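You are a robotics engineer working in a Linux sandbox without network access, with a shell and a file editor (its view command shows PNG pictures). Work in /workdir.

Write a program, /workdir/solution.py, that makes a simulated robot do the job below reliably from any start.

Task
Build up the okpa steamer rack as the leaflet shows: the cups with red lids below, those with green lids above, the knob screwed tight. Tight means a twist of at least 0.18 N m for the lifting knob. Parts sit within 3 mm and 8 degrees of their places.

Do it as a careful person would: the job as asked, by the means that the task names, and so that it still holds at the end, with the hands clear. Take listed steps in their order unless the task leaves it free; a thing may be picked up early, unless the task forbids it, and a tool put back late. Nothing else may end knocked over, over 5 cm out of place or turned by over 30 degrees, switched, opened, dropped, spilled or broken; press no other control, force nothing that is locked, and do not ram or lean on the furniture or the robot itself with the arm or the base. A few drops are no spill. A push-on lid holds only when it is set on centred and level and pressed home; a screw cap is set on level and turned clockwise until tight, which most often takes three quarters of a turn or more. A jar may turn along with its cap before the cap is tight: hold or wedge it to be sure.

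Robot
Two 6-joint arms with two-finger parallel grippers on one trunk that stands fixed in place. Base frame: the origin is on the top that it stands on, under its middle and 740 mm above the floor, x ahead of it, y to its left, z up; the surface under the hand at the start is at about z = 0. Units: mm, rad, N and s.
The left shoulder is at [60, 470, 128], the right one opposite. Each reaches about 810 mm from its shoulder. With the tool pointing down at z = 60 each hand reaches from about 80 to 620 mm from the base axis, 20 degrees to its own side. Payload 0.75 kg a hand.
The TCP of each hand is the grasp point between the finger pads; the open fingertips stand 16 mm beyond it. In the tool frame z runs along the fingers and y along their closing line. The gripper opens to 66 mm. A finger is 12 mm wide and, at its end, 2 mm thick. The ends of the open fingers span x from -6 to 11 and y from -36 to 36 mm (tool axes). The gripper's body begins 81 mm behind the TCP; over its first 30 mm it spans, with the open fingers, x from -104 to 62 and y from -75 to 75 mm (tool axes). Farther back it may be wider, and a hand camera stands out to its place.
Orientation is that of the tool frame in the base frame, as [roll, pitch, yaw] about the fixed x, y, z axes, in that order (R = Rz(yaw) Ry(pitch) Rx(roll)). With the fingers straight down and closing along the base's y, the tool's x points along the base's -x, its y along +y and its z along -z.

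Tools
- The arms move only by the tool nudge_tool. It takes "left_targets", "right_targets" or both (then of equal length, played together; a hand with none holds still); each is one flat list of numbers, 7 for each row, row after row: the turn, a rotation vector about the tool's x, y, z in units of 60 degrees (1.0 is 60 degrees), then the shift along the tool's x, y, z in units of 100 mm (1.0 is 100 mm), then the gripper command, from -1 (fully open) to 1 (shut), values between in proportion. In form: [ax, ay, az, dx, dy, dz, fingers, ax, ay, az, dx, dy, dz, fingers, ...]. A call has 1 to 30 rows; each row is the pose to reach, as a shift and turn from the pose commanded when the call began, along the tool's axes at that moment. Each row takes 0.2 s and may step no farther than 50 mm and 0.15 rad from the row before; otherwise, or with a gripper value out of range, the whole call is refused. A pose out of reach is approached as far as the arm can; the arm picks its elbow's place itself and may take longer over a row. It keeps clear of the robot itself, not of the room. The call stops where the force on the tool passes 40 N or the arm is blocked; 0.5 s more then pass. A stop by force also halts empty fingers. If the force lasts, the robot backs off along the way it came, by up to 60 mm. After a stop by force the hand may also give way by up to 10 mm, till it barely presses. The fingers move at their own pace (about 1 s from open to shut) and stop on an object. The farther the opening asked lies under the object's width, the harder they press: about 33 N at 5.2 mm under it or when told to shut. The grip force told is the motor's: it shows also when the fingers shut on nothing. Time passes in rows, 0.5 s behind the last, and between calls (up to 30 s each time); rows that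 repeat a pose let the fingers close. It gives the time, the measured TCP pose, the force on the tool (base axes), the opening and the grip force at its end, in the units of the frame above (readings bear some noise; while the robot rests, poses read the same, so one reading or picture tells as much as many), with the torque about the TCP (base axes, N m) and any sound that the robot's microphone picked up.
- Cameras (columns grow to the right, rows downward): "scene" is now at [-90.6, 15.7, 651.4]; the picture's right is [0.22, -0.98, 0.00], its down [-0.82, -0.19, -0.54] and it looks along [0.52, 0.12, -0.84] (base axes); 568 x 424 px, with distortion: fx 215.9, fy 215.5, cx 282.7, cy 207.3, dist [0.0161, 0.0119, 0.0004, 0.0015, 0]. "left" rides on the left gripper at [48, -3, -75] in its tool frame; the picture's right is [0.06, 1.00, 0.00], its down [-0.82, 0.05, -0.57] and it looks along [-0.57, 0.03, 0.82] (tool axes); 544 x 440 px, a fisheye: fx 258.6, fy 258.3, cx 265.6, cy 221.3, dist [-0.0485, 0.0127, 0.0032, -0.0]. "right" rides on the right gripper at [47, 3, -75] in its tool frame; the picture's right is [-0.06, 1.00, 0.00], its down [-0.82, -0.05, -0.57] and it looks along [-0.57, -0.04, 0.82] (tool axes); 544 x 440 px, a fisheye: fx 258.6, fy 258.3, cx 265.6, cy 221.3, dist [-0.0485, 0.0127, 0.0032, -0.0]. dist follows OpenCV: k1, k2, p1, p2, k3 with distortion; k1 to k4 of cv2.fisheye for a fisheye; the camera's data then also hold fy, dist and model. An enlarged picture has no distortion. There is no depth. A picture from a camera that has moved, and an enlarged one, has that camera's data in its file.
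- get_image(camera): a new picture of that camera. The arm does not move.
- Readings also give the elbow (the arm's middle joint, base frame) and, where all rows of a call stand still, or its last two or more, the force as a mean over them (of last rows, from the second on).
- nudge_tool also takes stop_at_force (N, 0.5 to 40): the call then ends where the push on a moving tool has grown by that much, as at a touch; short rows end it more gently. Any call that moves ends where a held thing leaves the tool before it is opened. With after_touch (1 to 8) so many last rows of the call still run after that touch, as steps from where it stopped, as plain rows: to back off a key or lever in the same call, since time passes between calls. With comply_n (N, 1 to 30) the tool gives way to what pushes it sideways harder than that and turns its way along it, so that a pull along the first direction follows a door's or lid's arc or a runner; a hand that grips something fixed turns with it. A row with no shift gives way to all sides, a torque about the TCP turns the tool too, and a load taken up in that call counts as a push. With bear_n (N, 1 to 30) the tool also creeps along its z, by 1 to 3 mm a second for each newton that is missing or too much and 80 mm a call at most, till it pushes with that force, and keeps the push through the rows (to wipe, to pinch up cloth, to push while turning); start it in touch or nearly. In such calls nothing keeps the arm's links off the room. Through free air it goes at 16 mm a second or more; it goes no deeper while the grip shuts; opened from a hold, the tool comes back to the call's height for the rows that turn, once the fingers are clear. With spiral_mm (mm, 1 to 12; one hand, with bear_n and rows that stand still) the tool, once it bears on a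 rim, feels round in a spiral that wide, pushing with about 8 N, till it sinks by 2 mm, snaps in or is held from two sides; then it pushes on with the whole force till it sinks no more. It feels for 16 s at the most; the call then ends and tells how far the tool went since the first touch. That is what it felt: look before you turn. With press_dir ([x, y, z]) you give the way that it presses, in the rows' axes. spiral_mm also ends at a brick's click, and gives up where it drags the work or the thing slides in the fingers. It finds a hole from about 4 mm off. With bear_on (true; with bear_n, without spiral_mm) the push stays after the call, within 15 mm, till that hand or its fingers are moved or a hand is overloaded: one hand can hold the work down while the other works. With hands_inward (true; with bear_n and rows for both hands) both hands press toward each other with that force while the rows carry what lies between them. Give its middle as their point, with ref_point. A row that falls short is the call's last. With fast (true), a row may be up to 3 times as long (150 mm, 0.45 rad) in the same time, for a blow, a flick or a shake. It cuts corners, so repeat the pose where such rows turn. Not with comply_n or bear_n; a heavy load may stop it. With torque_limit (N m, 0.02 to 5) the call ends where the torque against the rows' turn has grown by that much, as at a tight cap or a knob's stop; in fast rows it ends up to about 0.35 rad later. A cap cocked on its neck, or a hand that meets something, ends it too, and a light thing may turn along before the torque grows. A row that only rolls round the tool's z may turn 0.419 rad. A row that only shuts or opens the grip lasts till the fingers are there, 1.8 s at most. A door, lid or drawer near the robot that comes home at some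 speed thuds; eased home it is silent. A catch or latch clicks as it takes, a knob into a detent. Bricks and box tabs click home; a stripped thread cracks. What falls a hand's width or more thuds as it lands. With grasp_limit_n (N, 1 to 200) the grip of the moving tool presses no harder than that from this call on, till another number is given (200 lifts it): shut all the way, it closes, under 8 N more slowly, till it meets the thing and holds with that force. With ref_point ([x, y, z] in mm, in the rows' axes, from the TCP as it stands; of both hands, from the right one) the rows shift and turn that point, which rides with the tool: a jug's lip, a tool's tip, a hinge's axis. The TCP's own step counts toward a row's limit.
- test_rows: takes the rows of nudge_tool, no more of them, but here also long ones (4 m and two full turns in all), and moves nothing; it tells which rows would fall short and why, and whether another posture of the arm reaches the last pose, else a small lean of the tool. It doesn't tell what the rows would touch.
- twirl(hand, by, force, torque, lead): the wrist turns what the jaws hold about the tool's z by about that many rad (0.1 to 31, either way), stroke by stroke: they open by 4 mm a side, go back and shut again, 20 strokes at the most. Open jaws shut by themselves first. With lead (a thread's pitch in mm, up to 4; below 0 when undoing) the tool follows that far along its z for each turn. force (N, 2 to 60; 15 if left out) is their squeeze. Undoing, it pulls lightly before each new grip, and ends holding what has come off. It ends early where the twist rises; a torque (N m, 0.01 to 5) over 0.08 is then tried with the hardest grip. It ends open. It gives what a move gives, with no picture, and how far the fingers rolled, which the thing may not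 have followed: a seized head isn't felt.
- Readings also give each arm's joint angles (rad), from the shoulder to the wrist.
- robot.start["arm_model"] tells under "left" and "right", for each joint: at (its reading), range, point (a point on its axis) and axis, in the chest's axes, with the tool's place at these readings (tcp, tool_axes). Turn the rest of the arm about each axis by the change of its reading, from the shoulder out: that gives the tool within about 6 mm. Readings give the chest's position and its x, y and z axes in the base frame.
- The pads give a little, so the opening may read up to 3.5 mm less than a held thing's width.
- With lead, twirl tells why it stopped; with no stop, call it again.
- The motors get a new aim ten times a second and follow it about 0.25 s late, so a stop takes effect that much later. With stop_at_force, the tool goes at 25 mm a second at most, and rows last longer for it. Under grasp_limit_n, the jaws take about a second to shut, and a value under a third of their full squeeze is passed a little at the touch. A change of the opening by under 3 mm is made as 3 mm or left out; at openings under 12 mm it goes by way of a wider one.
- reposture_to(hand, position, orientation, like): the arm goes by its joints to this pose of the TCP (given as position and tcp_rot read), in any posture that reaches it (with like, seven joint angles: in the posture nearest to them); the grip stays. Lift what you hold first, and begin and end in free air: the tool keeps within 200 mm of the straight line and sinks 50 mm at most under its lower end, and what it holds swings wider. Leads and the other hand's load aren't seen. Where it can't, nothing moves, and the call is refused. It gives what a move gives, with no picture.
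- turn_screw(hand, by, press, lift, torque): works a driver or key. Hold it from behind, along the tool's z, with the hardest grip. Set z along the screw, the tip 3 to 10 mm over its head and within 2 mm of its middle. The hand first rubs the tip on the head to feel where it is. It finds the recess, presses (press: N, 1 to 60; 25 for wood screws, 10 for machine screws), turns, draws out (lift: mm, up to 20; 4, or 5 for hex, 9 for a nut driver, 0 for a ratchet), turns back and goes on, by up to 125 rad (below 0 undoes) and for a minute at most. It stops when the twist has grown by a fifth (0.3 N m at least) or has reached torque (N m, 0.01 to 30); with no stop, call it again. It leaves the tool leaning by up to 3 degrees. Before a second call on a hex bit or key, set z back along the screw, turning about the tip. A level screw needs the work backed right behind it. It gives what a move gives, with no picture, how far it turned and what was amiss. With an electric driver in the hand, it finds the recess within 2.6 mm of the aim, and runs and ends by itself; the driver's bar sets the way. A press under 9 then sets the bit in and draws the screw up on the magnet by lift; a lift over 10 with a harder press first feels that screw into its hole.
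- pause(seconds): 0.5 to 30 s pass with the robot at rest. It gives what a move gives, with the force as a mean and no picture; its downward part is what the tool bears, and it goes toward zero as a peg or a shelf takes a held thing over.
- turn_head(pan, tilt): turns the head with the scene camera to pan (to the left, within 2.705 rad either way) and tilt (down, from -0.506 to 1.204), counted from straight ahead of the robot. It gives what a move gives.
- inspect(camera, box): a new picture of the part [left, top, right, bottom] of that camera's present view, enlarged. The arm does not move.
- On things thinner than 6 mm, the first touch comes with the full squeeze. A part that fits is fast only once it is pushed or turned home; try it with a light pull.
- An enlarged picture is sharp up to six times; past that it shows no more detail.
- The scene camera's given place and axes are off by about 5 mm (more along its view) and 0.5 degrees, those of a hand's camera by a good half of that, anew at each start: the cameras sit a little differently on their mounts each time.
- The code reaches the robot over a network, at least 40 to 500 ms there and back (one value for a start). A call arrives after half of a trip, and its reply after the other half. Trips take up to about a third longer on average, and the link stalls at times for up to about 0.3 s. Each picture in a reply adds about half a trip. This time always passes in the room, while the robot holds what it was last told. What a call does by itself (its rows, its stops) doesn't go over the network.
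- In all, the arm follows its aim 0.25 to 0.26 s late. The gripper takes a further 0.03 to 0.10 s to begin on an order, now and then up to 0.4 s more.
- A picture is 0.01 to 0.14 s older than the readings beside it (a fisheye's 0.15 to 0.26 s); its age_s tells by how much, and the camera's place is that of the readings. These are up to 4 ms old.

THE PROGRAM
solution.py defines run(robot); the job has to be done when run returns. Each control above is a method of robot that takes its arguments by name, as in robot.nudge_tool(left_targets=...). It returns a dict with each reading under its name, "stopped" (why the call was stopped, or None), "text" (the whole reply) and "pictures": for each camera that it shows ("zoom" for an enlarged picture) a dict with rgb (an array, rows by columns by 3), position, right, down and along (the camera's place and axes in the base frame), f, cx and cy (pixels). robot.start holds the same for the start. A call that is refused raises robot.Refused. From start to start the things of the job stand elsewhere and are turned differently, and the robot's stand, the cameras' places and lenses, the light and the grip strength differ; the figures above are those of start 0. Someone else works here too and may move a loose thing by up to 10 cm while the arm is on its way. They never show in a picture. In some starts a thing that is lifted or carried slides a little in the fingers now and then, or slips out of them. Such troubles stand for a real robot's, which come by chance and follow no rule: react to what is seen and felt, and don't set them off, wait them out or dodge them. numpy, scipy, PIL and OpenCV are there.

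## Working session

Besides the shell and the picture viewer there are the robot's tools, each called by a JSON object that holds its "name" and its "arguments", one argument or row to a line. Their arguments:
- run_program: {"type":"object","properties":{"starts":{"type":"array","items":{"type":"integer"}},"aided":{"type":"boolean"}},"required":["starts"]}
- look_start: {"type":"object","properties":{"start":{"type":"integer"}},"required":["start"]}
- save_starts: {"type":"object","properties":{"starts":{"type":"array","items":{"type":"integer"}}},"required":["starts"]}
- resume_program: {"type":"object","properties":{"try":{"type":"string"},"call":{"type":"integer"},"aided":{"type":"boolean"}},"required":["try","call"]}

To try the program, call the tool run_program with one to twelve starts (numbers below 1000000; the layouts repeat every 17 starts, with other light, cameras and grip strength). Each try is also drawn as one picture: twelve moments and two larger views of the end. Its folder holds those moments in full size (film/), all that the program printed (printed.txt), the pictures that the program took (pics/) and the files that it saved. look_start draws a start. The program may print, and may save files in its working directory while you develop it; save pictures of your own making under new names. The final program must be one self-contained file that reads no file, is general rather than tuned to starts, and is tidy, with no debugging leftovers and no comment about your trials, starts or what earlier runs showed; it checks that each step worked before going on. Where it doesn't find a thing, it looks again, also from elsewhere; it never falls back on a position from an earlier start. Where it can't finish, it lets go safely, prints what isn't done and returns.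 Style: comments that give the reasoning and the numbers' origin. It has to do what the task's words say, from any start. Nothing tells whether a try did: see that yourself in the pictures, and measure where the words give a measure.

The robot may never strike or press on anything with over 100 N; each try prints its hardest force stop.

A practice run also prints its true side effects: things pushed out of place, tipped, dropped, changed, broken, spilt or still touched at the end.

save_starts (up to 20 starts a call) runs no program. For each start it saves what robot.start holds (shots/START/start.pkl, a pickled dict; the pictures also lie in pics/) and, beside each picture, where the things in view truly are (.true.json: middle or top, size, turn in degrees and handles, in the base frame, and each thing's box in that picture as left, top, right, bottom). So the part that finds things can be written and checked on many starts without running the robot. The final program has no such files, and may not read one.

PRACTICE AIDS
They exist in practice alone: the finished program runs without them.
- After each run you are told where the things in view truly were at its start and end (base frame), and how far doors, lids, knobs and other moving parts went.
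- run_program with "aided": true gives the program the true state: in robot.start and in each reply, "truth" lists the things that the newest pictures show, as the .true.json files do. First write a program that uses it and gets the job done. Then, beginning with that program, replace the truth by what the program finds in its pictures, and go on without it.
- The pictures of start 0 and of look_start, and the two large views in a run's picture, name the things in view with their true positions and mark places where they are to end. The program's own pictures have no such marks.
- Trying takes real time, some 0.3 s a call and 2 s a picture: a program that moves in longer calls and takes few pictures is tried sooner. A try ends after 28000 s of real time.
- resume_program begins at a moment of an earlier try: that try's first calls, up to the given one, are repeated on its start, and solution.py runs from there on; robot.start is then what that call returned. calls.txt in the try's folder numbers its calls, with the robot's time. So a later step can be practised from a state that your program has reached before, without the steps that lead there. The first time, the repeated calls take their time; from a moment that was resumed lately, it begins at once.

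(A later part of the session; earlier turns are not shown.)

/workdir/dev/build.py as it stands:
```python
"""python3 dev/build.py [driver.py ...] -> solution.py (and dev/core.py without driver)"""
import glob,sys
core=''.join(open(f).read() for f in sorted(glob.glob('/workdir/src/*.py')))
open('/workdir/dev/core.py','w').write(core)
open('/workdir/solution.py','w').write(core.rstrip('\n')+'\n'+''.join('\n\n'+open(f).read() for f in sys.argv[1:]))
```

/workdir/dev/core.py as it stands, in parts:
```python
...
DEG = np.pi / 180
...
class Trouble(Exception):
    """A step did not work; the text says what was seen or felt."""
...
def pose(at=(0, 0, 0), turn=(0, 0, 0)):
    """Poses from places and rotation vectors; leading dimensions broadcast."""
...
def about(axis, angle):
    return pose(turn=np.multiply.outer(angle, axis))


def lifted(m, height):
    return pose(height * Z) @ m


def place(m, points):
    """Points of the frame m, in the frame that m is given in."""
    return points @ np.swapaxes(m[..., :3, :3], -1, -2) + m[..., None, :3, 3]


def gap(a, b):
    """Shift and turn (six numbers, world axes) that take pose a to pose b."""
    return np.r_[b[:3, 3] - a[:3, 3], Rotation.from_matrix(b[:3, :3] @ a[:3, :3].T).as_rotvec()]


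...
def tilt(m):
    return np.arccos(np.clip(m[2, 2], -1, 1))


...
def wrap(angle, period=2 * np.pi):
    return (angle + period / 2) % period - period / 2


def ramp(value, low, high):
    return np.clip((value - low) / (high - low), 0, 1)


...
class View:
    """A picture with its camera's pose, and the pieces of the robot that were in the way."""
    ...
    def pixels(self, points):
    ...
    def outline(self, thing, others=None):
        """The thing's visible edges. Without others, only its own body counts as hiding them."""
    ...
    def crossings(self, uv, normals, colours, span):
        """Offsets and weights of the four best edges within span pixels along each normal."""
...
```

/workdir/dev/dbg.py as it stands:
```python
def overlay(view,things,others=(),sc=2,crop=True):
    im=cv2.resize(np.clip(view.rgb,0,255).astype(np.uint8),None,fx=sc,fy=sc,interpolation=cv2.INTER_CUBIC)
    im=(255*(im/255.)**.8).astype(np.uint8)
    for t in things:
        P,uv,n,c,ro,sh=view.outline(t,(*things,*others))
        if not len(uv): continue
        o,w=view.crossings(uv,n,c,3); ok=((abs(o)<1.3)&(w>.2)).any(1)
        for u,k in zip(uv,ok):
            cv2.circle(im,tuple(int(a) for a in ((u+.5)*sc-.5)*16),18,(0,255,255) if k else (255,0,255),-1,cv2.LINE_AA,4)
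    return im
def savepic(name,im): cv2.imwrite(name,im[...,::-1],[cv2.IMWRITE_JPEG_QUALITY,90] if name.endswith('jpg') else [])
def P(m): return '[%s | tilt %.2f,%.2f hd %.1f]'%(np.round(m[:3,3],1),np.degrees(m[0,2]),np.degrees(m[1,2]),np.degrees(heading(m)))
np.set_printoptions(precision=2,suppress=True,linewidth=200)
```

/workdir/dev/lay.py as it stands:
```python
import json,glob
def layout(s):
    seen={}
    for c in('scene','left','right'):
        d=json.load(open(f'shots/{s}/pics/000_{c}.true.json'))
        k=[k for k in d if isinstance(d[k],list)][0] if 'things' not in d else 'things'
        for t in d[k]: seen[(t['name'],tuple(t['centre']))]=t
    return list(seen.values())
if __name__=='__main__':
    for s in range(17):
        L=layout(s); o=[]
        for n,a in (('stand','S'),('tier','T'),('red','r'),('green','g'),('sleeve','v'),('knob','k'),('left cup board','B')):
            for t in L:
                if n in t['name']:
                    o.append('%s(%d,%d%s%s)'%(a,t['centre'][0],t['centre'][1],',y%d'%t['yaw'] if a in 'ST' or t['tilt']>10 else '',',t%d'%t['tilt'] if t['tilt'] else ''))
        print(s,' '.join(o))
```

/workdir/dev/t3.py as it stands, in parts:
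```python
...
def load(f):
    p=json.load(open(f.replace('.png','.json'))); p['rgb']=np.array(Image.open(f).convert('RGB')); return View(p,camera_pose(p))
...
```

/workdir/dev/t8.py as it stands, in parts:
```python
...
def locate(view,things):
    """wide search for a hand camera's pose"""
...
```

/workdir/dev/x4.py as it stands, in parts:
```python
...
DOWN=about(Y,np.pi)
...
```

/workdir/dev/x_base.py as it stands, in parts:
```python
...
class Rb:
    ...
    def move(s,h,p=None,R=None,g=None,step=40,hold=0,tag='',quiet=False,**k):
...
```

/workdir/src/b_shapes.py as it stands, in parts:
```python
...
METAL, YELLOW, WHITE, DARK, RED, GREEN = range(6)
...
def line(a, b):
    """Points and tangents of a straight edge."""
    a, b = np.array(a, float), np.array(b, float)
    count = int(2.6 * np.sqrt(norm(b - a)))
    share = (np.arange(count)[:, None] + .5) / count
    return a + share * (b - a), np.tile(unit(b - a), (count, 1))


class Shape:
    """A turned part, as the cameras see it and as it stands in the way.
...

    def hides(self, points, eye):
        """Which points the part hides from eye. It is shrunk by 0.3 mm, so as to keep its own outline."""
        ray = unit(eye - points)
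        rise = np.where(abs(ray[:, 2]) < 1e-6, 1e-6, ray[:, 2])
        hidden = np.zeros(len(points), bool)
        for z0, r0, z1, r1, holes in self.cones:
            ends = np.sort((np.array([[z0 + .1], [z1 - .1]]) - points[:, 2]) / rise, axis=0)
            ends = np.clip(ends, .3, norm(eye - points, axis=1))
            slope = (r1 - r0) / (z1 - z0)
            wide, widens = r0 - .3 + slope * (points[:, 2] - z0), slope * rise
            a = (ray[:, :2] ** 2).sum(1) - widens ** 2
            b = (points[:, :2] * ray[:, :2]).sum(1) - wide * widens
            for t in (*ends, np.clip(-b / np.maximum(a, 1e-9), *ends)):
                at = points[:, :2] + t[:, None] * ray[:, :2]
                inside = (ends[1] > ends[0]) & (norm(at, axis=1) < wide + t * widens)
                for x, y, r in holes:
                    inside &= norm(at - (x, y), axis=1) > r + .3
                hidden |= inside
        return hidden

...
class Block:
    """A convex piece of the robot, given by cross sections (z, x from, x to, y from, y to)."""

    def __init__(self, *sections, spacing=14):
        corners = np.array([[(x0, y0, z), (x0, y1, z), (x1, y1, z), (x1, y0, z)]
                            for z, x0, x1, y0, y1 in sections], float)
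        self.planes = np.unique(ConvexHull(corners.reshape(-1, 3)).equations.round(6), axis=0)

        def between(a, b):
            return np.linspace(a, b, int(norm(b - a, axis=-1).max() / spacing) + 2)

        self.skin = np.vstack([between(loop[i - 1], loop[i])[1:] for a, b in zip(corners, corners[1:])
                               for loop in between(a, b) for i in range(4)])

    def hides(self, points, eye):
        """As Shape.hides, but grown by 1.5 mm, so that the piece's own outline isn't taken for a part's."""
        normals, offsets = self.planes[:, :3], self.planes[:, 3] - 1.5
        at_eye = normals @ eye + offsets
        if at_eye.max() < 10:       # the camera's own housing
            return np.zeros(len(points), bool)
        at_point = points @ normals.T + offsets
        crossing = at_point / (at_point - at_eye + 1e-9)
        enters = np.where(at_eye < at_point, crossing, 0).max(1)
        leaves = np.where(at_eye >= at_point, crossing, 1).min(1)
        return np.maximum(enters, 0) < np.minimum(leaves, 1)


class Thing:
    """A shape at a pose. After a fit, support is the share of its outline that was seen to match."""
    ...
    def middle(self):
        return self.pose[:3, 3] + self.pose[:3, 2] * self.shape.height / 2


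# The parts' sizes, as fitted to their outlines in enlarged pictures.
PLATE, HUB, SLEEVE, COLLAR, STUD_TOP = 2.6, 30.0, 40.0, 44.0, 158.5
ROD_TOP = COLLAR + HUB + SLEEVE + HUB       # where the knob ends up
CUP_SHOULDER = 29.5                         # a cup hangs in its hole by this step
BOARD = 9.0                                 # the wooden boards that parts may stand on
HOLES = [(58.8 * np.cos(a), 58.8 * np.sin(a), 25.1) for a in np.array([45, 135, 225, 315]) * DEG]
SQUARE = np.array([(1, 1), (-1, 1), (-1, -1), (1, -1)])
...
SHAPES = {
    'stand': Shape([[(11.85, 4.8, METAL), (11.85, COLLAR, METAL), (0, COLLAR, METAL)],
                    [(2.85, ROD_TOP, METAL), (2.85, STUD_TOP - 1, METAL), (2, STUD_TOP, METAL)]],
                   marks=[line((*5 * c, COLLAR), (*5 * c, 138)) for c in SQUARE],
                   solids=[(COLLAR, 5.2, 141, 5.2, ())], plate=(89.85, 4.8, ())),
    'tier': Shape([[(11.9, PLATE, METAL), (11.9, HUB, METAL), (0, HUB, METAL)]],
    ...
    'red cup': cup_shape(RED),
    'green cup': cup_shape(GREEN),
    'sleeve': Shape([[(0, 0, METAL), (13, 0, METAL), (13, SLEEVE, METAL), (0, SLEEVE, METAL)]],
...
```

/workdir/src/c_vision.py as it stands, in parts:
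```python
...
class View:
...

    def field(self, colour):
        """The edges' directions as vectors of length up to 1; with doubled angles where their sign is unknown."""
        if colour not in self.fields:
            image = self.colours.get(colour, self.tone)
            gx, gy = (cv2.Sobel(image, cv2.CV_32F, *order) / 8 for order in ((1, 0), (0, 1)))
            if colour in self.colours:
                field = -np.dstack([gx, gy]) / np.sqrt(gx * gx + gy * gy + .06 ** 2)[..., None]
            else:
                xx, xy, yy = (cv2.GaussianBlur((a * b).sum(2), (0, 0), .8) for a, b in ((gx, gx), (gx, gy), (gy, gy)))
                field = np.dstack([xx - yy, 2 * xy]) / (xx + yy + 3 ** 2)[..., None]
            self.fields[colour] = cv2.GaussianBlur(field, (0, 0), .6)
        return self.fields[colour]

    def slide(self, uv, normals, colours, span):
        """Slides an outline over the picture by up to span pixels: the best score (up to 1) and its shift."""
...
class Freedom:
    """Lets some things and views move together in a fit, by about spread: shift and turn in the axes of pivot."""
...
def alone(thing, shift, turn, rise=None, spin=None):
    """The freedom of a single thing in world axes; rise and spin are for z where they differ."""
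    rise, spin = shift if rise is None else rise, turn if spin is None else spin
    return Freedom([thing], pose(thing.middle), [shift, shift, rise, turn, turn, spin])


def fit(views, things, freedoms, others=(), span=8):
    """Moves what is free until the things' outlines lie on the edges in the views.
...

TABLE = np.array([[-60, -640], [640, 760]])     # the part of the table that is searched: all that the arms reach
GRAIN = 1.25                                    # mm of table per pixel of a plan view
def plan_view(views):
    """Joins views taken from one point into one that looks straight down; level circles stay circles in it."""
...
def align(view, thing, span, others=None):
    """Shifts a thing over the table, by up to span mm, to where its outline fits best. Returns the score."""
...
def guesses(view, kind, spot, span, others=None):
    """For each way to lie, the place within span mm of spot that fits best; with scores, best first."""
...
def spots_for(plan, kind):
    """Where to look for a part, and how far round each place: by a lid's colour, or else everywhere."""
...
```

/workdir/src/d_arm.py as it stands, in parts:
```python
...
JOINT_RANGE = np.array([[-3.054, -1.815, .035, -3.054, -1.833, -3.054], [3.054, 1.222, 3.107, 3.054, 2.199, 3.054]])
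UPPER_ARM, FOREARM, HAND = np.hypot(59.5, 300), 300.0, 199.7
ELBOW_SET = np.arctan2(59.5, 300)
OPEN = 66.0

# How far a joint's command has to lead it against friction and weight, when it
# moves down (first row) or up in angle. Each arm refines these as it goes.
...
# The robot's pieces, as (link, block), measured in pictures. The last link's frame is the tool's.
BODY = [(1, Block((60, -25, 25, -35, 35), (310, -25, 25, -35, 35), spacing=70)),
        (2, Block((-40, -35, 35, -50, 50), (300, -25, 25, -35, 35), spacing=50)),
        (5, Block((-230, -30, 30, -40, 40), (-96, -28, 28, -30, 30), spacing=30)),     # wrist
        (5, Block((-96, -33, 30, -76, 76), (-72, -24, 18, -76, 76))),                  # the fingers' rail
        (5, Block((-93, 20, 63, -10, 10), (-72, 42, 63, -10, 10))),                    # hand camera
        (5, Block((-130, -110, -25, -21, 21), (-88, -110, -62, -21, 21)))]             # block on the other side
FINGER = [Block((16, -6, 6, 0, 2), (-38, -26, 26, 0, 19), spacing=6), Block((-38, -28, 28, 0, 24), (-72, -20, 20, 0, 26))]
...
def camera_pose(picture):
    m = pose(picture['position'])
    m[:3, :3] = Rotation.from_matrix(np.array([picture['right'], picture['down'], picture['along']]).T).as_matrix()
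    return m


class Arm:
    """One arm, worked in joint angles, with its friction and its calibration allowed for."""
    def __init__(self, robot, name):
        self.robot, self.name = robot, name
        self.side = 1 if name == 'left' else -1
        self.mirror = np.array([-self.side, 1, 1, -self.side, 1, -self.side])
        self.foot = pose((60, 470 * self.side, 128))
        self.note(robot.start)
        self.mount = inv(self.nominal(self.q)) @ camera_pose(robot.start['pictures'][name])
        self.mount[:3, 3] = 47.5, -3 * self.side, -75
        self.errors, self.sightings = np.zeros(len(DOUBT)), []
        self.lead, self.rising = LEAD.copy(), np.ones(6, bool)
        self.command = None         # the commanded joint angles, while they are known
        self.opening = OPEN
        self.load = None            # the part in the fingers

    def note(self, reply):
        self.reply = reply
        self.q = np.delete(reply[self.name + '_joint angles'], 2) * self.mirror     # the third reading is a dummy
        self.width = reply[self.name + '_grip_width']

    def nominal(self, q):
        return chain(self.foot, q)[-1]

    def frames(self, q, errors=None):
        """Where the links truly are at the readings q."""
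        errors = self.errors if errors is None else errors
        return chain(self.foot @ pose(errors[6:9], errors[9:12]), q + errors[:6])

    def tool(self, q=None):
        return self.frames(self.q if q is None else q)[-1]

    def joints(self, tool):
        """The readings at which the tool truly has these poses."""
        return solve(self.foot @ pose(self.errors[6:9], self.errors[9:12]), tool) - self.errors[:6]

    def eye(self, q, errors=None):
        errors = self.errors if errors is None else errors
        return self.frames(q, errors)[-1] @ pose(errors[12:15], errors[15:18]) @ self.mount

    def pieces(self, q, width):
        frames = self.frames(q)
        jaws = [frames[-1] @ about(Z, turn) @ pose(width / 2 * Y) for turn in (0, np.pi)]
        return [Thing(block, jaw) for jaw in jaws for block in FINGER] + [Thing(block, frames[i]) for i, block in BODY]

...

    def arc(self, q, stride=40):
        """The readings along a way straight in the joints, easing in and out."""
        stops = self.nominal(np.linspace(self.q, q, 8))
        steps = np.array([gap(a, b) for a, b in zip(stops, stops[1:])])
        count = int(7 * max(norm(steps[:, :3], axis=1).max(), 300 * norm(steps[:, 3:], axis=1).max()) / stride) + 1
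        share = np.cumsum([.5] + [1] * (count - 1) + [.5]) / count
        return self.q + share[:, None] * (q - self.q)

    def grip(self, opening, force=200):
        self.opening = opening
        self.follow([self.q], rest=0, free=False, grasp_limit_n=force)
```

View /workdir/pics/base.jpg

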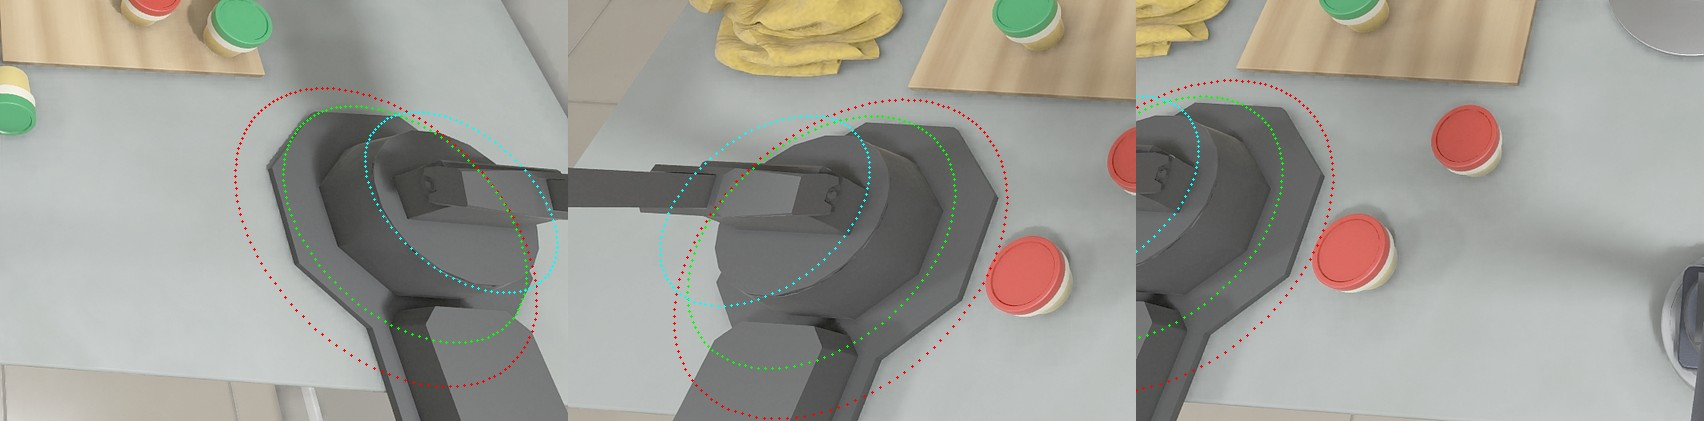

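```bash
cd /workdir && python3 - <<'E'
import re
p='src/b_shapes.py'; s=open(p).read()
old=s[s.index('    """A convex piece of the robot'):s.index('    def hides(self, points, eye):\n        """As Shape.hides')]
new='''    """A convex piece of the robot, given by its two ends (z, x from, x to, y from, y to)."""

    def __init__(self, *ends, spacing=8):
        ends = np.array(ends, float)
        size = np.ptp(ends[:, 1:3]), np.ptp(ends[:, 3:]), np.ptp(ends[:, 0])
        grid = np.array(list(itertools.product(*(np.linspace(0, 1, int(s / spacing) + 2) for s in size))))
        u, v, w = grid[(grid % 1 == 0).any(1)].T
        z, x0, x1, y0, y1 = (ends[0] + np.outer(w, ends[1] - ends[0])).T
        self.skin = np.c_[x0 + u * (x1 - x0), y0 + v * (y1 - y0), z]
        self.planes = np.unique(ConvexHull(self.skin).equations.round(5), axis=0)

'''
s=s.replace(old,new); open(p,'w').write(s)
p='src/d_arm.py'; s=open(p).read()
s=s.replace("(310, -25, 25, -35, 35), spacing=70)","(310, -25, 25, -35, 35), spacing=50)").replace("(300, -25, 25, -35, 35), spacing=50)","(300, -25, 25, -35, 35), spacing=40)").replace("(-96, -28, 28, -30, 30), spacing=30)","(-96, -28, 28, -30, 30), spacing=20)")
open(p,'w').write(s)
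E
python3 dev/build.py && cat > dev/t12.py <<'E'
from t6 import *
exec(open('/workdir/dev/dbg.py').read())
B=FINGER+[x[1] for x in BODY]
print([(len(b.skin),len(b.planes)) for b in B])
C=pickle.load(open('/tmp/cal.pkl','rb')); ims=[]
for s in K:
    V,T=C[s]; things=[Thing(SHAPES[k],m,k) for k,m in T]
    views=[View(p,m,[Thing(B[i],a) for i,a in bl]) for p,m,bl in V]
    st=[t for t in things if t.kind=='stand'][0]
    rod=Shape([[(2.85,ROD_TOP,METAL),(2.85,STUD_TOP-1,METAL),(2,STUD_TOP,METAL)]],marks=[line((*5*c,COLLAR),(*5*c,138)) for c in SQUARE],solids=[(COLLAR,5.2,141,5.2,())])
    for name,vs in(('tiles',views[:8]),('hands',views[8:])):
        sc=[]
        A=np.arange(-45,45,5)
        for a in A:
            t=Thing(rod,st.pose@about(Z,a*DEG)); tot=n=0
            for v in vs:
                o=v.outline(t,[x for x in things if x is not st])
                if len(o.uv): 
                    of,w=v.crossings(o.uv,o.normals,o.colours,3); tot+=(w*np.exp(-.5*(of/.6)**2)).max(1).sum(); n+=len(o.uv)
            sc.append(tot/max(n,1))
        print(s,name,A[np.argmax(sc)],np.round(sc,2))
    for v in sorted(views,key=lambda v:-len(v.outline(st,things).uv))[:2]:
        u=v.pixels(place(st.pose,np.array([[0,0,100.]])))[0].astype(int)
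        ims.append(cv2.resize(cv2.getRectSubPix(v.rgb,(140,160),tuple(map(float,u))),None,fx=1.5,fy=1.5,interpolation=cv2.INTER_CUBIC))
savepic('pics/rod.jpg',np.vstack([np.hstack(ims[0::2]),np.hstack(ims[1::2])]))
E
python3 dev/t12.py
```

```text
[(334, 6), (186, 6), (58, 6), (104, 6), (168, 6), (546, 6), (92, 6), (338, 6)]
20 tiles 0 [0.09 0.1  0.11 0.13 0.24 0.45 0.52 0.34 0.41 0.67 0.5  0.24 0.15 0.12 0.11 0.1  0.11 0.11]
20 hands 0 [0.34 0.31 0.29 0.29 0.3  0.34 0.39 0.49 0.6  0.64 0.56 0.46 0.41 0.39 0.38 0.38 0.39 0.38]
21 tiles 0 [0.11 0.11 0.11 0.11 0.12 0.12 0.17 0.23 0.39 0.59 0.43 0.42 0.36 0.23 0.15 0.12 0.1  0.1 ]
21 hands 0 [0.26 0.26 0.23 0.24 0.26 0.29 0.33 0.4  0.49 0.55 0.49 0.4  0.35 0.33 0.3  0.26 0.23 0.24]
25 tiles 0 [0.11 0.11 0.1  0.11 0.12 0.13 0.17 0.28 0.48 0.77 0.62 0.33 0.19 0.14 0.13 0.12 0.11 0.11]
25 hands 0 [0.32 0.28 0.24 0.23 0.25 0.32 0.4  0.51 0.61 0.62 0.54 0.45 0.42 0.41 0.42 0.41 0.41 0.38]
29 tiles 0 [0.38 0.27 0.21 0.19 0.17 0.21 0.31 0.38 0.5  0.66 0.42 0.19 0.19 0.21 0.17 0.25 0.41 0.45]
29 hands 0 [0.19 0.19 0.2  0.21 0.22 0.25 0.3  0.39 0.52 0.61 0.51 0.37 0.29 0.25 0.22 0.19 0.19 0.2 ]
30 tiles 0 [0.18 0.21 0.31 0.45 0.54 0.57 0.58 0.62 0.64 0.75 0.59 0.44 0.28 0.18 0.19 0.19 0.18 0.2 ]
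30 hands 0 [0.28 0.27 0.27 0.29 0.29 0.31 0.36 0.44 0.54 0.61 0.54 0.41 0.33 0.3  0.29 0.27 0.28 0.29]
31 tiles 0 [0.12 0.12 0.11 0.11 0.12 0.11 0.21 0.31 0.49 0.65 0.44 0.26 0.16 0.12 0.12 0.11 0.1  0.12]
31 hands 0 [0.27 0.29 0.31 0.33 0.33 0.36 0.41 0.5  0.61 0.65 0.57 0.44 0.35 0.3  0.27 0.26 0.27 0.26]
33 tiles 0 [0.09 0.11 0.11 0.1  0.1  0.1  0.1  0.13 0.37 0.64 0.51 0.27 0.15 0.11 0.09 0.1  0.11 0.1 ]
33 hands 0 [0.28 0.3  0.32 0.34 0.34 0.36 0.39 0.45 0.59 0.64 0.52 0.4  0.33 0.29 0.26 0.27 0.27 0.27]
```

```bash
cd /workdir && python3 - <<'E'
p='src/d_arm.py'; s=open(p).read()
old=s[s.index('    def arc(self, q, stride=40):'):s.index('    def grip(self')]
new='''    def arc(self, q, bulge=0, stride=40):
        """The readings along a way straight in the joints, with bulge added at its middle; it eases in and out."""
        share = np.linspace(0, 1, 41)[:, None]
        curve = self.q + (1 - np.cos(np.pi * share)) / 2 * (q - self.q) + np.sin(np.pi * share) * bulge
        stops = self.nominal(curve)
        steps = np.array([gap(a, b) for a, b in zip(stops, stops[1:])])
        along = np.cumsum([0, *np.maximum(norm(steps[:, :3], axis=1), 300 * norm(steps[:, 3:], axis=1))])
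        count = int(along[-1] / stride) + 1
        rows = np.cumsum([.5] + [1] * (count - 1) + [.5]) / count * along[-1]
        return np.stack([np.interp(rows, along, joint) for joint in curve.T], 1)

    def posture(self, inward, radius, height, lean, roll):
        """The readings for a place by the foot: its bearing from ahead, and the fingers' outward lean, in degrees."""
        plane = pose(self.foot[:3, 3] * (1, 1, 0)) @ about(Z, -self.side * inward * DEG)
        return self.joints(plane @ pose((radius, 0, height)) @ about(Y, -lean * DEG) @ DOWN @ about(Z, roll * DEG))

'''
s=s.replace(old,new)
s=s.replace("OPEN = 66.0\n","OPEN = 66.0\nDOWN = about(Y, np.pi)      # the tool with its fingers straight down\n")
s=s.replace("self.load = None            # the part in the fingers","self.load, self.grip = None, None       # the part in the fingers, and the tool's pose in its frame")
s=s.replace("    def grip(self, opening, force=200):","    def jaws(self, opening, force=200):")
s=s.replace("""        jaws = [frames[-1] @ about(Z, turn) @ pose(width / 2 * Y) for turn in (0, np.pi)]
        return [Thing(block, jaw) for jaw in jaws for block in FINGER] + [Thing(block, frames[i]) for i, block in BODY]""","""        sides = [frames[-1] @ about(Z, turn) @ pose(width / 2 * Y) for turn in (0, np.pi)]
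        return [Thing(block, side) for side in sides for block in FINGER] + [Thing(block, frames[i]) for i, block in BODY]""")
s=s.replace("""        self.width = reply[self.name + '_grip_width']
""","""        self.width = reply[self.name + '_grip_width']
        if self.load:
            self.load.pose = self.tool() @ inv(self.grip)
""")
s=s.replace("""        self.note(robot.start)
""","""        self.load, self.grip = None, None       # the part in the fingers, and the tool's pose in its frame
        self.note(robot.start)
""",1)
s=s.replace("""        self.opening = OPEN
        self.load, self.grip = None, None       # the part in the fingers, and the tool's pose in its frame
""","""        self.opening = OPEN
""")
s=s.rstrip('\n')+'\n\n\n'
open(p,'w').write(s)

p='src/c_vision.py'; s=open(p).read()
s=s.replace('''    def field(self, colour):''','''    def match(self, things, others):
        """How much edge there is right under the things' outlines."""
        total = 0.0
        for outline in (self.outline(thing, others) for thing in things):
            if outline.shown:
                offsets, weights = self.crossings(*outline[1:4], 3)
                total += (weights * np.exp(-.5 * (offsets / .7) ** 2)).max(1).sum()
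        return total

    def field(self, colour):''')
s=s.replace('''TABLE = np.array''','''def locate(view, things):
    """Finds a hand camera's pose from known things, though it be 10 degrees off. Returns its covariance, or None."""
    start, tries = view.pose, []
    for roll in np.array([-4, 0, 4]) * DEG:
        view.pose = start @ about(Z, roll)
        outlines = [view.outline(thing, things)[1:4] for thing in things]
        uv, normals, colours = map(np.concatenate, zip(*outlines))
        middle = norm(uv - view.centre, axis=1) < 220       # here a turn of the camera only shifts the picture
        score, shift = view.slide(uv[middle], normals[middle], colours[middle], 45)
        tries.append((score, view.pose @ pose(turn=np.r_[shift[1], -shift[0], 0] / view.focal[0])))
    view.pose = max(tries, key=lambda pair: pair[0])[1]
    for span in (20, 5):
        covariance = fit([view], things, [Freedom([view], pose(view.pose[:3, 3]), [12] * 3 + [3 * DEG] * 3)], span=span)
    shown = sum(thing.shown for thing in things)
    return covariance if shown > 1.5 and sum(thing.support * thing.shown for thing in things) > .7 * shown else None


TABLE = np.array''')
s=s.rstrip('\n')+'\n\n\n'
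open(p,'w').write(s)
p='src/b_shapes.py'; s=open(p).read()
s=s.replace('''        return self.pose[:3, 3] + self.pose[:3, 2] * self.shape.height / 2
''','''        return self.pose[:3, 3] + self.pose[:3, 2] * self.shape.height / 2

    @property
    def skin(self):
        return place(self.pose, self.shape.skin)

    def distance(self, points):
        return self.shape.distance(place(inv(self.pose), points))
''')
s=s.rstrip('\n')+'''


def column(x, y, z, height, radius, narrowing=0):
    profile = [(0, 0, METAL), (radius, 0, METAL), (radius - narrowing, height, METAL), (0, height, METAL)]
    return Thing(Shape([profile]), pose((x, y, z)))


# What is fixed and must be kept clear of, as measured in pictures. Wide columns stand for flat faces.
FIXTURES = [column(0, 0, 0, 30, 50), column(0, 0, 0, 700, 30),                  # the robot's trunk
            *(column(60, y, 0, height, radius)                                  # the arms' feet
              for y in (470, -470) for height, radius in ((12, 120), (85, 85), (170, 55))),
            column(9540, 0, 0, 270, 9000, 80),                                  # the leaflet, which leans back
            column(300, -9590, 0, 2000, 9000)]                                  # the wall on the right


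'''
open(p,'w').write(s)
E
cat > src/e_room.py <<'E'
# -------------------------------------------------------------------- room

PARTS = {'tier': 2, 'stand': 1, 'red cup': 4, 'green cup': 4, 'knob': 1, 'sleeve': 1}      # the easiest to find first
FOUND = .85     # the support that a new find needs: other edges in the room reach 0.8 by chance
THERE = .7      # the support that shows a part to be where it is expected


def loose(thing):
    """The freedom of a part that lies about. The knob's ribs blur its outline too much to tell its lean."""
    return alone(thing, 4, (.5 if thing.kind == 'knob' else 5) * DEG, spin=5 * DEG)


class Room:
    """Where the parts are, by the cameras. rack lists the stand and what is built on it so far."""

    def __init__(self, robot):
        self.robot = robot
        self.arms = [Arm(robot, name) for name in ('left', 'right')]
        self.scene = robot.start['pictures']['scene']
        self.level = np.eye(4)      # from the scene camera's reported frame to the world
        self.things, self.rack = [], []

    def missing(self):
        return [kind for kind, count in PARTS.items() if sum(t.kind == kind for t in self.things) < count]

    def blockers(self):
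        return [piece for arm in self.arms for piece in arm.pieces(arm.q, arm.width)]

    def zoom(self, points):
        """An enlarged view of these points from the scene camera; 96 pixels give its sharpest enlargement."""
        uv = View(self.scene, self.level @ camera_pose(self.scene)).pixels(points)
        whole = np.array(self.scene['rgb'].shape[1::-1])
        size = np.clip(np.ptp(uv, axis=0) + 12, (96, 72), whole)
        corner = np.clip((uv.min(0) + uv.max(0) - size) / 2, 0, whole - size)
        picture = self.robot.inspect(camera='scene', box=np.r_[corner, corner + size].astype(int).tolist())['pictures']['zoom']
        return View(picture, self.level @ camera_pose(picture), self.blockers())

    def hand_view(self, arm):
        picture = self.robot.get_image(camera=arm.name)['pictures'][arm.name]
        return View(picture, arm.eye(arm.q), arm.pieces(arm.q, arm.width))

    def together(self):
        """The rack's freedom: it slides and turns on the table, and hardly tips."""
        return Freedom(self.rack, pose(self.rack[0].pose[:3, 3]), [4, 4, 1, .3 * DEG, .3 * DEG, 3 * DEG])

    def vacant(self, thing):
        """Whether a find lies where a part could, clear of the fixtures and of the parts already known."""
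        return all(other.distance(thing.middle)[0] > .3 * thing.shape.radius for other in self.things) \
            and all(fixture.distance(thing.middle)[0] > -15 for fixture in FIXTURES)

    def search(self, plan, views=()):
        """Adds the missing parts that show in a plan view. Each find must hold up in a closer picture, or in views."""
        def best(kind, spots, span, others):
            found = sorted((guesses(plan, kind, spot, span, others)[0] for spot in spots), key=lambda pair: -pair[0])
            return [thing for score, thing in found if score > .3 and self.vacant(thing)]

        for kind in self.missing():
            rough = best(kind, *spots_for(plan, kind), None)[:PARTS[kind] + 4]
            for thing in best(kind, [thing.middle for thing in rough], 15, self.things):
                if kind in self.missing() and self.vacant(thing):
                    closer = [*views, self.zoom(thing.skin)]
                    for span in (12, 4):
                        fit(closer, [thing], [loose(thing)], self.things, span)
                    if kind == 'stand':
                        self.turn_to_fit([thing], closer, np.pi / 2)
                        fit(closer, [thing], [loose(thing)], self.things, 3)
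                    if thing.support > FOUND and thing.shown > .4:
                        self.things.append(thing)
                        self.rack += [thing] * (kind == 'stand')

    def turn_to_fit(self, group, views, period):
        """Turns a group about the axis of its first member to where it fits best."""
        starts = [thing.pose for thing in group]

        def turned(angle):
            for thing, start in zip(group, starts):
                thing.pose = starts[0] @ about(Z, angle) @ inv(starts[0]) @ start
            return sum(view.match(group, {*self.things, *group}) for view in views)

        turned(max(np.arange(0, period, 4 * DEG), key=turned))

    def rack_shows(self):
        """Whether the last fit saw the rack where it is thought to be."""
        shown = sum(thing.shown for thing in self.rack)
        return shown > .15 and sum(thing.support * thing.shown for thing in self.rack) > THERE * shown

    def follow_rack(self, plan):
        """Measures the rack. If it was moved, its top plate tells where to, and the rest how it is turned."""
        for moved_away in (False, True):
            if moved_away:
                top = [thing for thing in self.rack if thing.kind in ('stand', 'tier')][-1]
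                probe = Thing(top.shape, top.pose)
                for span in (130, 15):
                    align(plan, probe, span)
                shift = probe.pose @ inv(top.pose)
                for thing in self.rack:
                    thing.pose = shift @ thing.pose
            views = [self.zoom(np.vstack([thing.skin for thing in self.rack]))]
            fit(views, self.rack, [self.together()], self.things, 12)
            if moved_away or len(self.rack) == 1:
                self.turn_to_fit(self.rack, views, 2 * np.pi)
            fit(views, self.rack, [self.together()], self.things, 5)
            if self.rack_shows():
                return
        raise Trouble('the rack does not show as it was built')

    def survey(self):
        """With the arms parked: checks the known parts and seeks the missing ones. Returns the plan view."""
        xs, ys = np.linspace(*TABLE[:, 0], 3), np.linspace(*TABLE[:, 1], 5)
        tiles = [self.zoom(np.array(list(itertools.product(xs[i:i + 2], ys[j:j + 2], [0]))))
                 for i in range(2) for j in range(4)]
        plan = plan_view(tiles)
        for thing in [t for t in self.things if t not in self.rack + [arm.load for arm in self.arms]]:
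            fit(tiles, [thing], [loose(thing)], self.things)
            if thing.support < THERE and thing.shown > .3:
                self.things.remove(thing)
        if self.rack:
            self.follow_rack(plan)
        self.search(plan)
        return plan

    def set_level(self):
        """Levels the world by the parts that stand flat, each on the table or on a board."""
        flat = [thing for thing in self.things if thing.shape.radius > 20 and tilt(thing.pose) < 3 * DEG]
        foot = self.rack[0].pose[:3, 3]

        def change(x):
            return pose((*foot[:2], x[0]), (x[1], x[2], 0)) @ pose(-foot)

        def misfit(x):
            poses = change(x) @ np.array([thing.pose for thing in flat])
            leans = poses[:, :2, 2] * [[thing.shape.radius] for thing in flat] * 3     # wide parts tell it best
            return np.r_[x[0], wrap(poses[:, 2, 3], BOARD), leans.ravel()]

        self.level = change(least_squares(misfit, np.zeros(3), loss='soft_l1', x_scale=(1, .003, .003)).x)
        for thing in self.things:
            thing.pose = self.level @ thing.pose

    def look(self, arm, subject, freedom):
        """Measures subject and the arm's load in a picture each of its own camera and the scene's.

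        Returns the change that takes a pose in the world to the arm's own reckoning of it.
        """
        hand = self.hand_view(arm)
        held = [arm.load] if arm.load else []
        views = [hand, self.zoom(np.vstack([thing.skin for thing in subject + held]))]
        for span in (16, 4):
            freedoms = [Freedom([hand] + held, pose(arm.tool()[:3, 3]), [2.5] * 3 + [.5 * DEG] * 3)]
            freedoms += [freedom] * bool(subject) + [loose(thing) for thing in held]
            fit(views, subject + held, freedoms, self.things, span)
        if held:
            arm.grip = inv(arm.load.pose) @ arm.tool()
        return arm.eye(arm.q) @ inv(hand.pose)


E
cat > src/f_plan.py <<'E'
# ---------------------------------------------------------------- planning

# How a part is held: the TCP's heights on its axis and the tool's leans against that axis in degrees, the best
# first; the part's width there; the opening to come and go with; the squeeze. The tier needs a lean, so that the
# rod passes the gripper's body. A lying part needs one, so that it can be stood up. Thin cups take a light grip.
Hold = namedtuple('Hold', 'heights leans width opening force')
CUP_HOLD = Hold((50, 43), (0, 15, -15, 30, -30, 45, 55), 56, OPEN, 14)
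HOLDS = {'tier': Hold((22,), (40, 45, 35, 50, 55), 23.8, 46, 200),
         'red cup': CUP_HOLD,
         'green cup': CUP_HOLD,
         'sleeve': Hold((32, 26), (0, 15, -15, 30, -30, 45, 55), 26, 46, 200),
         'knob': Hold((24,), (0, 15, 30, 45), 35, 58, 200)}
SPINS = np.arange(24) * 15 * DEG
LIFT = 85.0             # lifted by this, a part clears the cups that stand on the boards
REACH = 596.0           # from shoulder to wrist; the arm is stretched out at 606

# A way to move one part: who takes it, the tool's pose in the part's frame, and the part's pose at the end.
Move = namedtuple('Move', 'cost arm thing grip goal')


def clearance(pieces, obstacles, floor):
    """For pieces at many poses, the least distance to the floor and the obstacles, up to 30 mm.

    Only fingers and parts are placed to the millimetre; all else counts as 5 mm thicker.
    """
    least = np.full(len(pieces[0].pose), 30.0)
    for piece in pieces:
        skin = piece.shape.skin
        slack = 0 if piece.kind or piece.shape in FINGER else 5
        middle = place(piece.pose, skin.mean(0, keepdims=True))[:, 0]
        bound = norm(skin - skin.mean(0), axis=1).max() + slack
        least = np.minimum(least, (piece.pose[:, 2, :3] @ skin.T).min(1) + piece.pose[:, 2, 3] - floor - slack)
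        for obstacle in obstacles:
            near = (obstacle.distance(middle) - bound < least) & (least > 0)
            if near.any():
                points = place(inv(obstacle.pose) @ piece.pose[near], skin)
                least[near] = np.minimum(least[near], obstacle.shape.distance(points).min(1) - slack)
    return least


def grips_for(kind):
    """The tool's poses in a part's frame, by hold and by spin about the part's axis; and what each hold costs."""
    hold = HOLDS[kind]
    holds = list(itertools.product(enumerate(hold.heights), enumerate(hold.leans)))
    grips = np.array([pose(height * Z) @ about(Y, -lean * DEG) @ DOWN for (_, height), (_, lean) in holds])
    return about(Z, SPINS) @ grips[:, None], np.array([i + .3 * j for (i, _), (j, _) in holds])


def hand_costs(arm, thing, at, rise, others):
    """What each grip costs with the part at that pose, when the hand comes and goes straight by rise; with its readings."""
    tools = at @ grips_for(thing.kind)[0]
    column = np.array([lifted(tools, height) for height in np.linspace(0, rise, 5)])
    q = arm.joints(column)
    spare = np.minimum(q - JOINT_RANGE[0], JOINT_RANGE[1] - q).min((0, -1))
    stretch = norm(column[..., :3, 3] - HAND * column[..., :3, 2] - arm.foot[:3, 3], axis=-1).max(0)
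    bend = q[..., 4].min(0)     # a straight wrist whirls round at the smallest correction
    # The fingers must close about level, to pass down either side of the part.
    fine = (spare > .2) & (stretch < REACH) & (bend > .25) & (abs(tools[..., 2, 1]) < .1)
    room = np.zeros(fine.shape)
    if fine.any():
        floor = min(place(at, thing.shape.skin)[:, 2].min(), BOARD)
        pieces = arm.pieces(q[:, fine].reshape(-1, 6), HOLDS[thing.kind].opening)
        room[fine] = clearance(pieces, others + FIXTURES, floor).reshape(5, -1).min(0)
    cost = 25 / np.maximum(room, 1) + 3 * ramp(stretch, 540, REACH) + 2 * ramp(-bend, -.7, -.25) + ramp(-spare, -.6, -.2)
    return np.where(room > 2.5, cost, np.inf), q[0]


def rise_for(thing, goal, rack):
    """How far over its goal a part is brought: clear of the stud if it goes onto the rod."""
    on_rod = norm((goal - rack[0].pose)[:2, 3]) < 20
    return rack[0].pose[2, 3] + STUD_TOP + 22 - goal[2, 3] if on_rod else LIFT


def squared_up(thing):
    """A round part's frame, spun so that its y is level: a part that leans can only be taken across that way."""
    if thing.kind == 'tier':
        return thing.pose
    return thing.pose @ about(Z, np.arctan2(-thing.pose[2, 1], -thing.pose[2, 0]))


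def plan_move(room, thing, goals):
    """The best way for one hand to take a part to one of the goals, or None."""
    others = [other for other in room.things if other is not thing]
    thing.pose = squared_up(thing)
    grips, hold_costs = grips_for(thing.kind)
    turns = SPINS[:, None] - SPINS      # by how much the part ends up spun against its goal
    moves = []
    for arm in room.arms:
        take, q_take = hand_costs(arm, thing, thing.pose, LIFT, others)
        for goal in goals if np.isfinite(take).any() else ():
            put, q_put = hand_costs(arm, thing, goal, rise_for(thing, goal, room.rack), others)
            swing = abs(q_put[:, :, None] - q_take[:, None]).sum(-1)
            cost = put[:, :, None] + take[:, None] + hold_costs[:, None, None] + .3 * np.nan_to_num(swing)
            if rise_for(thing, goal, room.rack) != LIFT:
                if thing.kind == 'tier':        # its hole is square
                    cost[:, abs(wrap(turns, np.pi / 2)) > .01] = np.inf
                if thing.kind == 'knob':        # it is twirled about the tool's axis
                    cost[1:] = np.inf
            hold, end, start = np.unravel_index(cost.argmin(), cost.shape)
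            moves.append(Move(cost.min(), arm, thing, grips[hold, start], goal @ about(Z, turns[end, start])))
    return min((move for move in moves if np.isfinite(move.cost)), key=lambda move: move.cost, default=None)


def way_to(room, arm, q):
    """Readings from here to q that keep clear of everything; where the straight way doesn't, it bulges up and in."""
    obstacles = [thing for thing in room.things if thing is not arm.load] + FIXTURES
    ways = []
    for lift, tuck in [(0, 0)] + list(itertools.product((4, 8, 13, 20, 30), (0, .8))):
        bulge = lift * DEG * np.array([0, -1, tuck, 0, 0, 0])
        path = np.vstack([arm.q, arm.arc(q, bulge, stride=12)])
        pieces = arm.pieces(path, max(arm.width, arm.opening))
        if arm.load:
            pieces.append(Thing(arm.load.shape, arm.tool(path) @ inv(arm.grip), arm.load.kind))
        # The floor is at the cups' height: one may have been moved under the way unseen.
        free = clearance(pieces, obstacles, BOARD + 51)
        # The way needs 20 mm, except near an end that has less itself.
        steps = np.arange(len(path))
        spare = (free - np.minimum(np.minimum(free[0] + 2 * steps, free[-1] + 2 * steps[::-1]) - 3, 20)).min()
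        ways.append((spare, bulge))
        if spare >= 0:
            break
    spare, bulge = max(ways, key=lambda way: way[0])
    if spare < -10:
        raise Trouble(f'no free way for the {arm.name} arm')
    return arm.arc(q, bulge)


E
python3 dev/build.py && python3 -c "
import sys; sys.path.insert(0,'dev'); import core"
```

```text
(no output)
```

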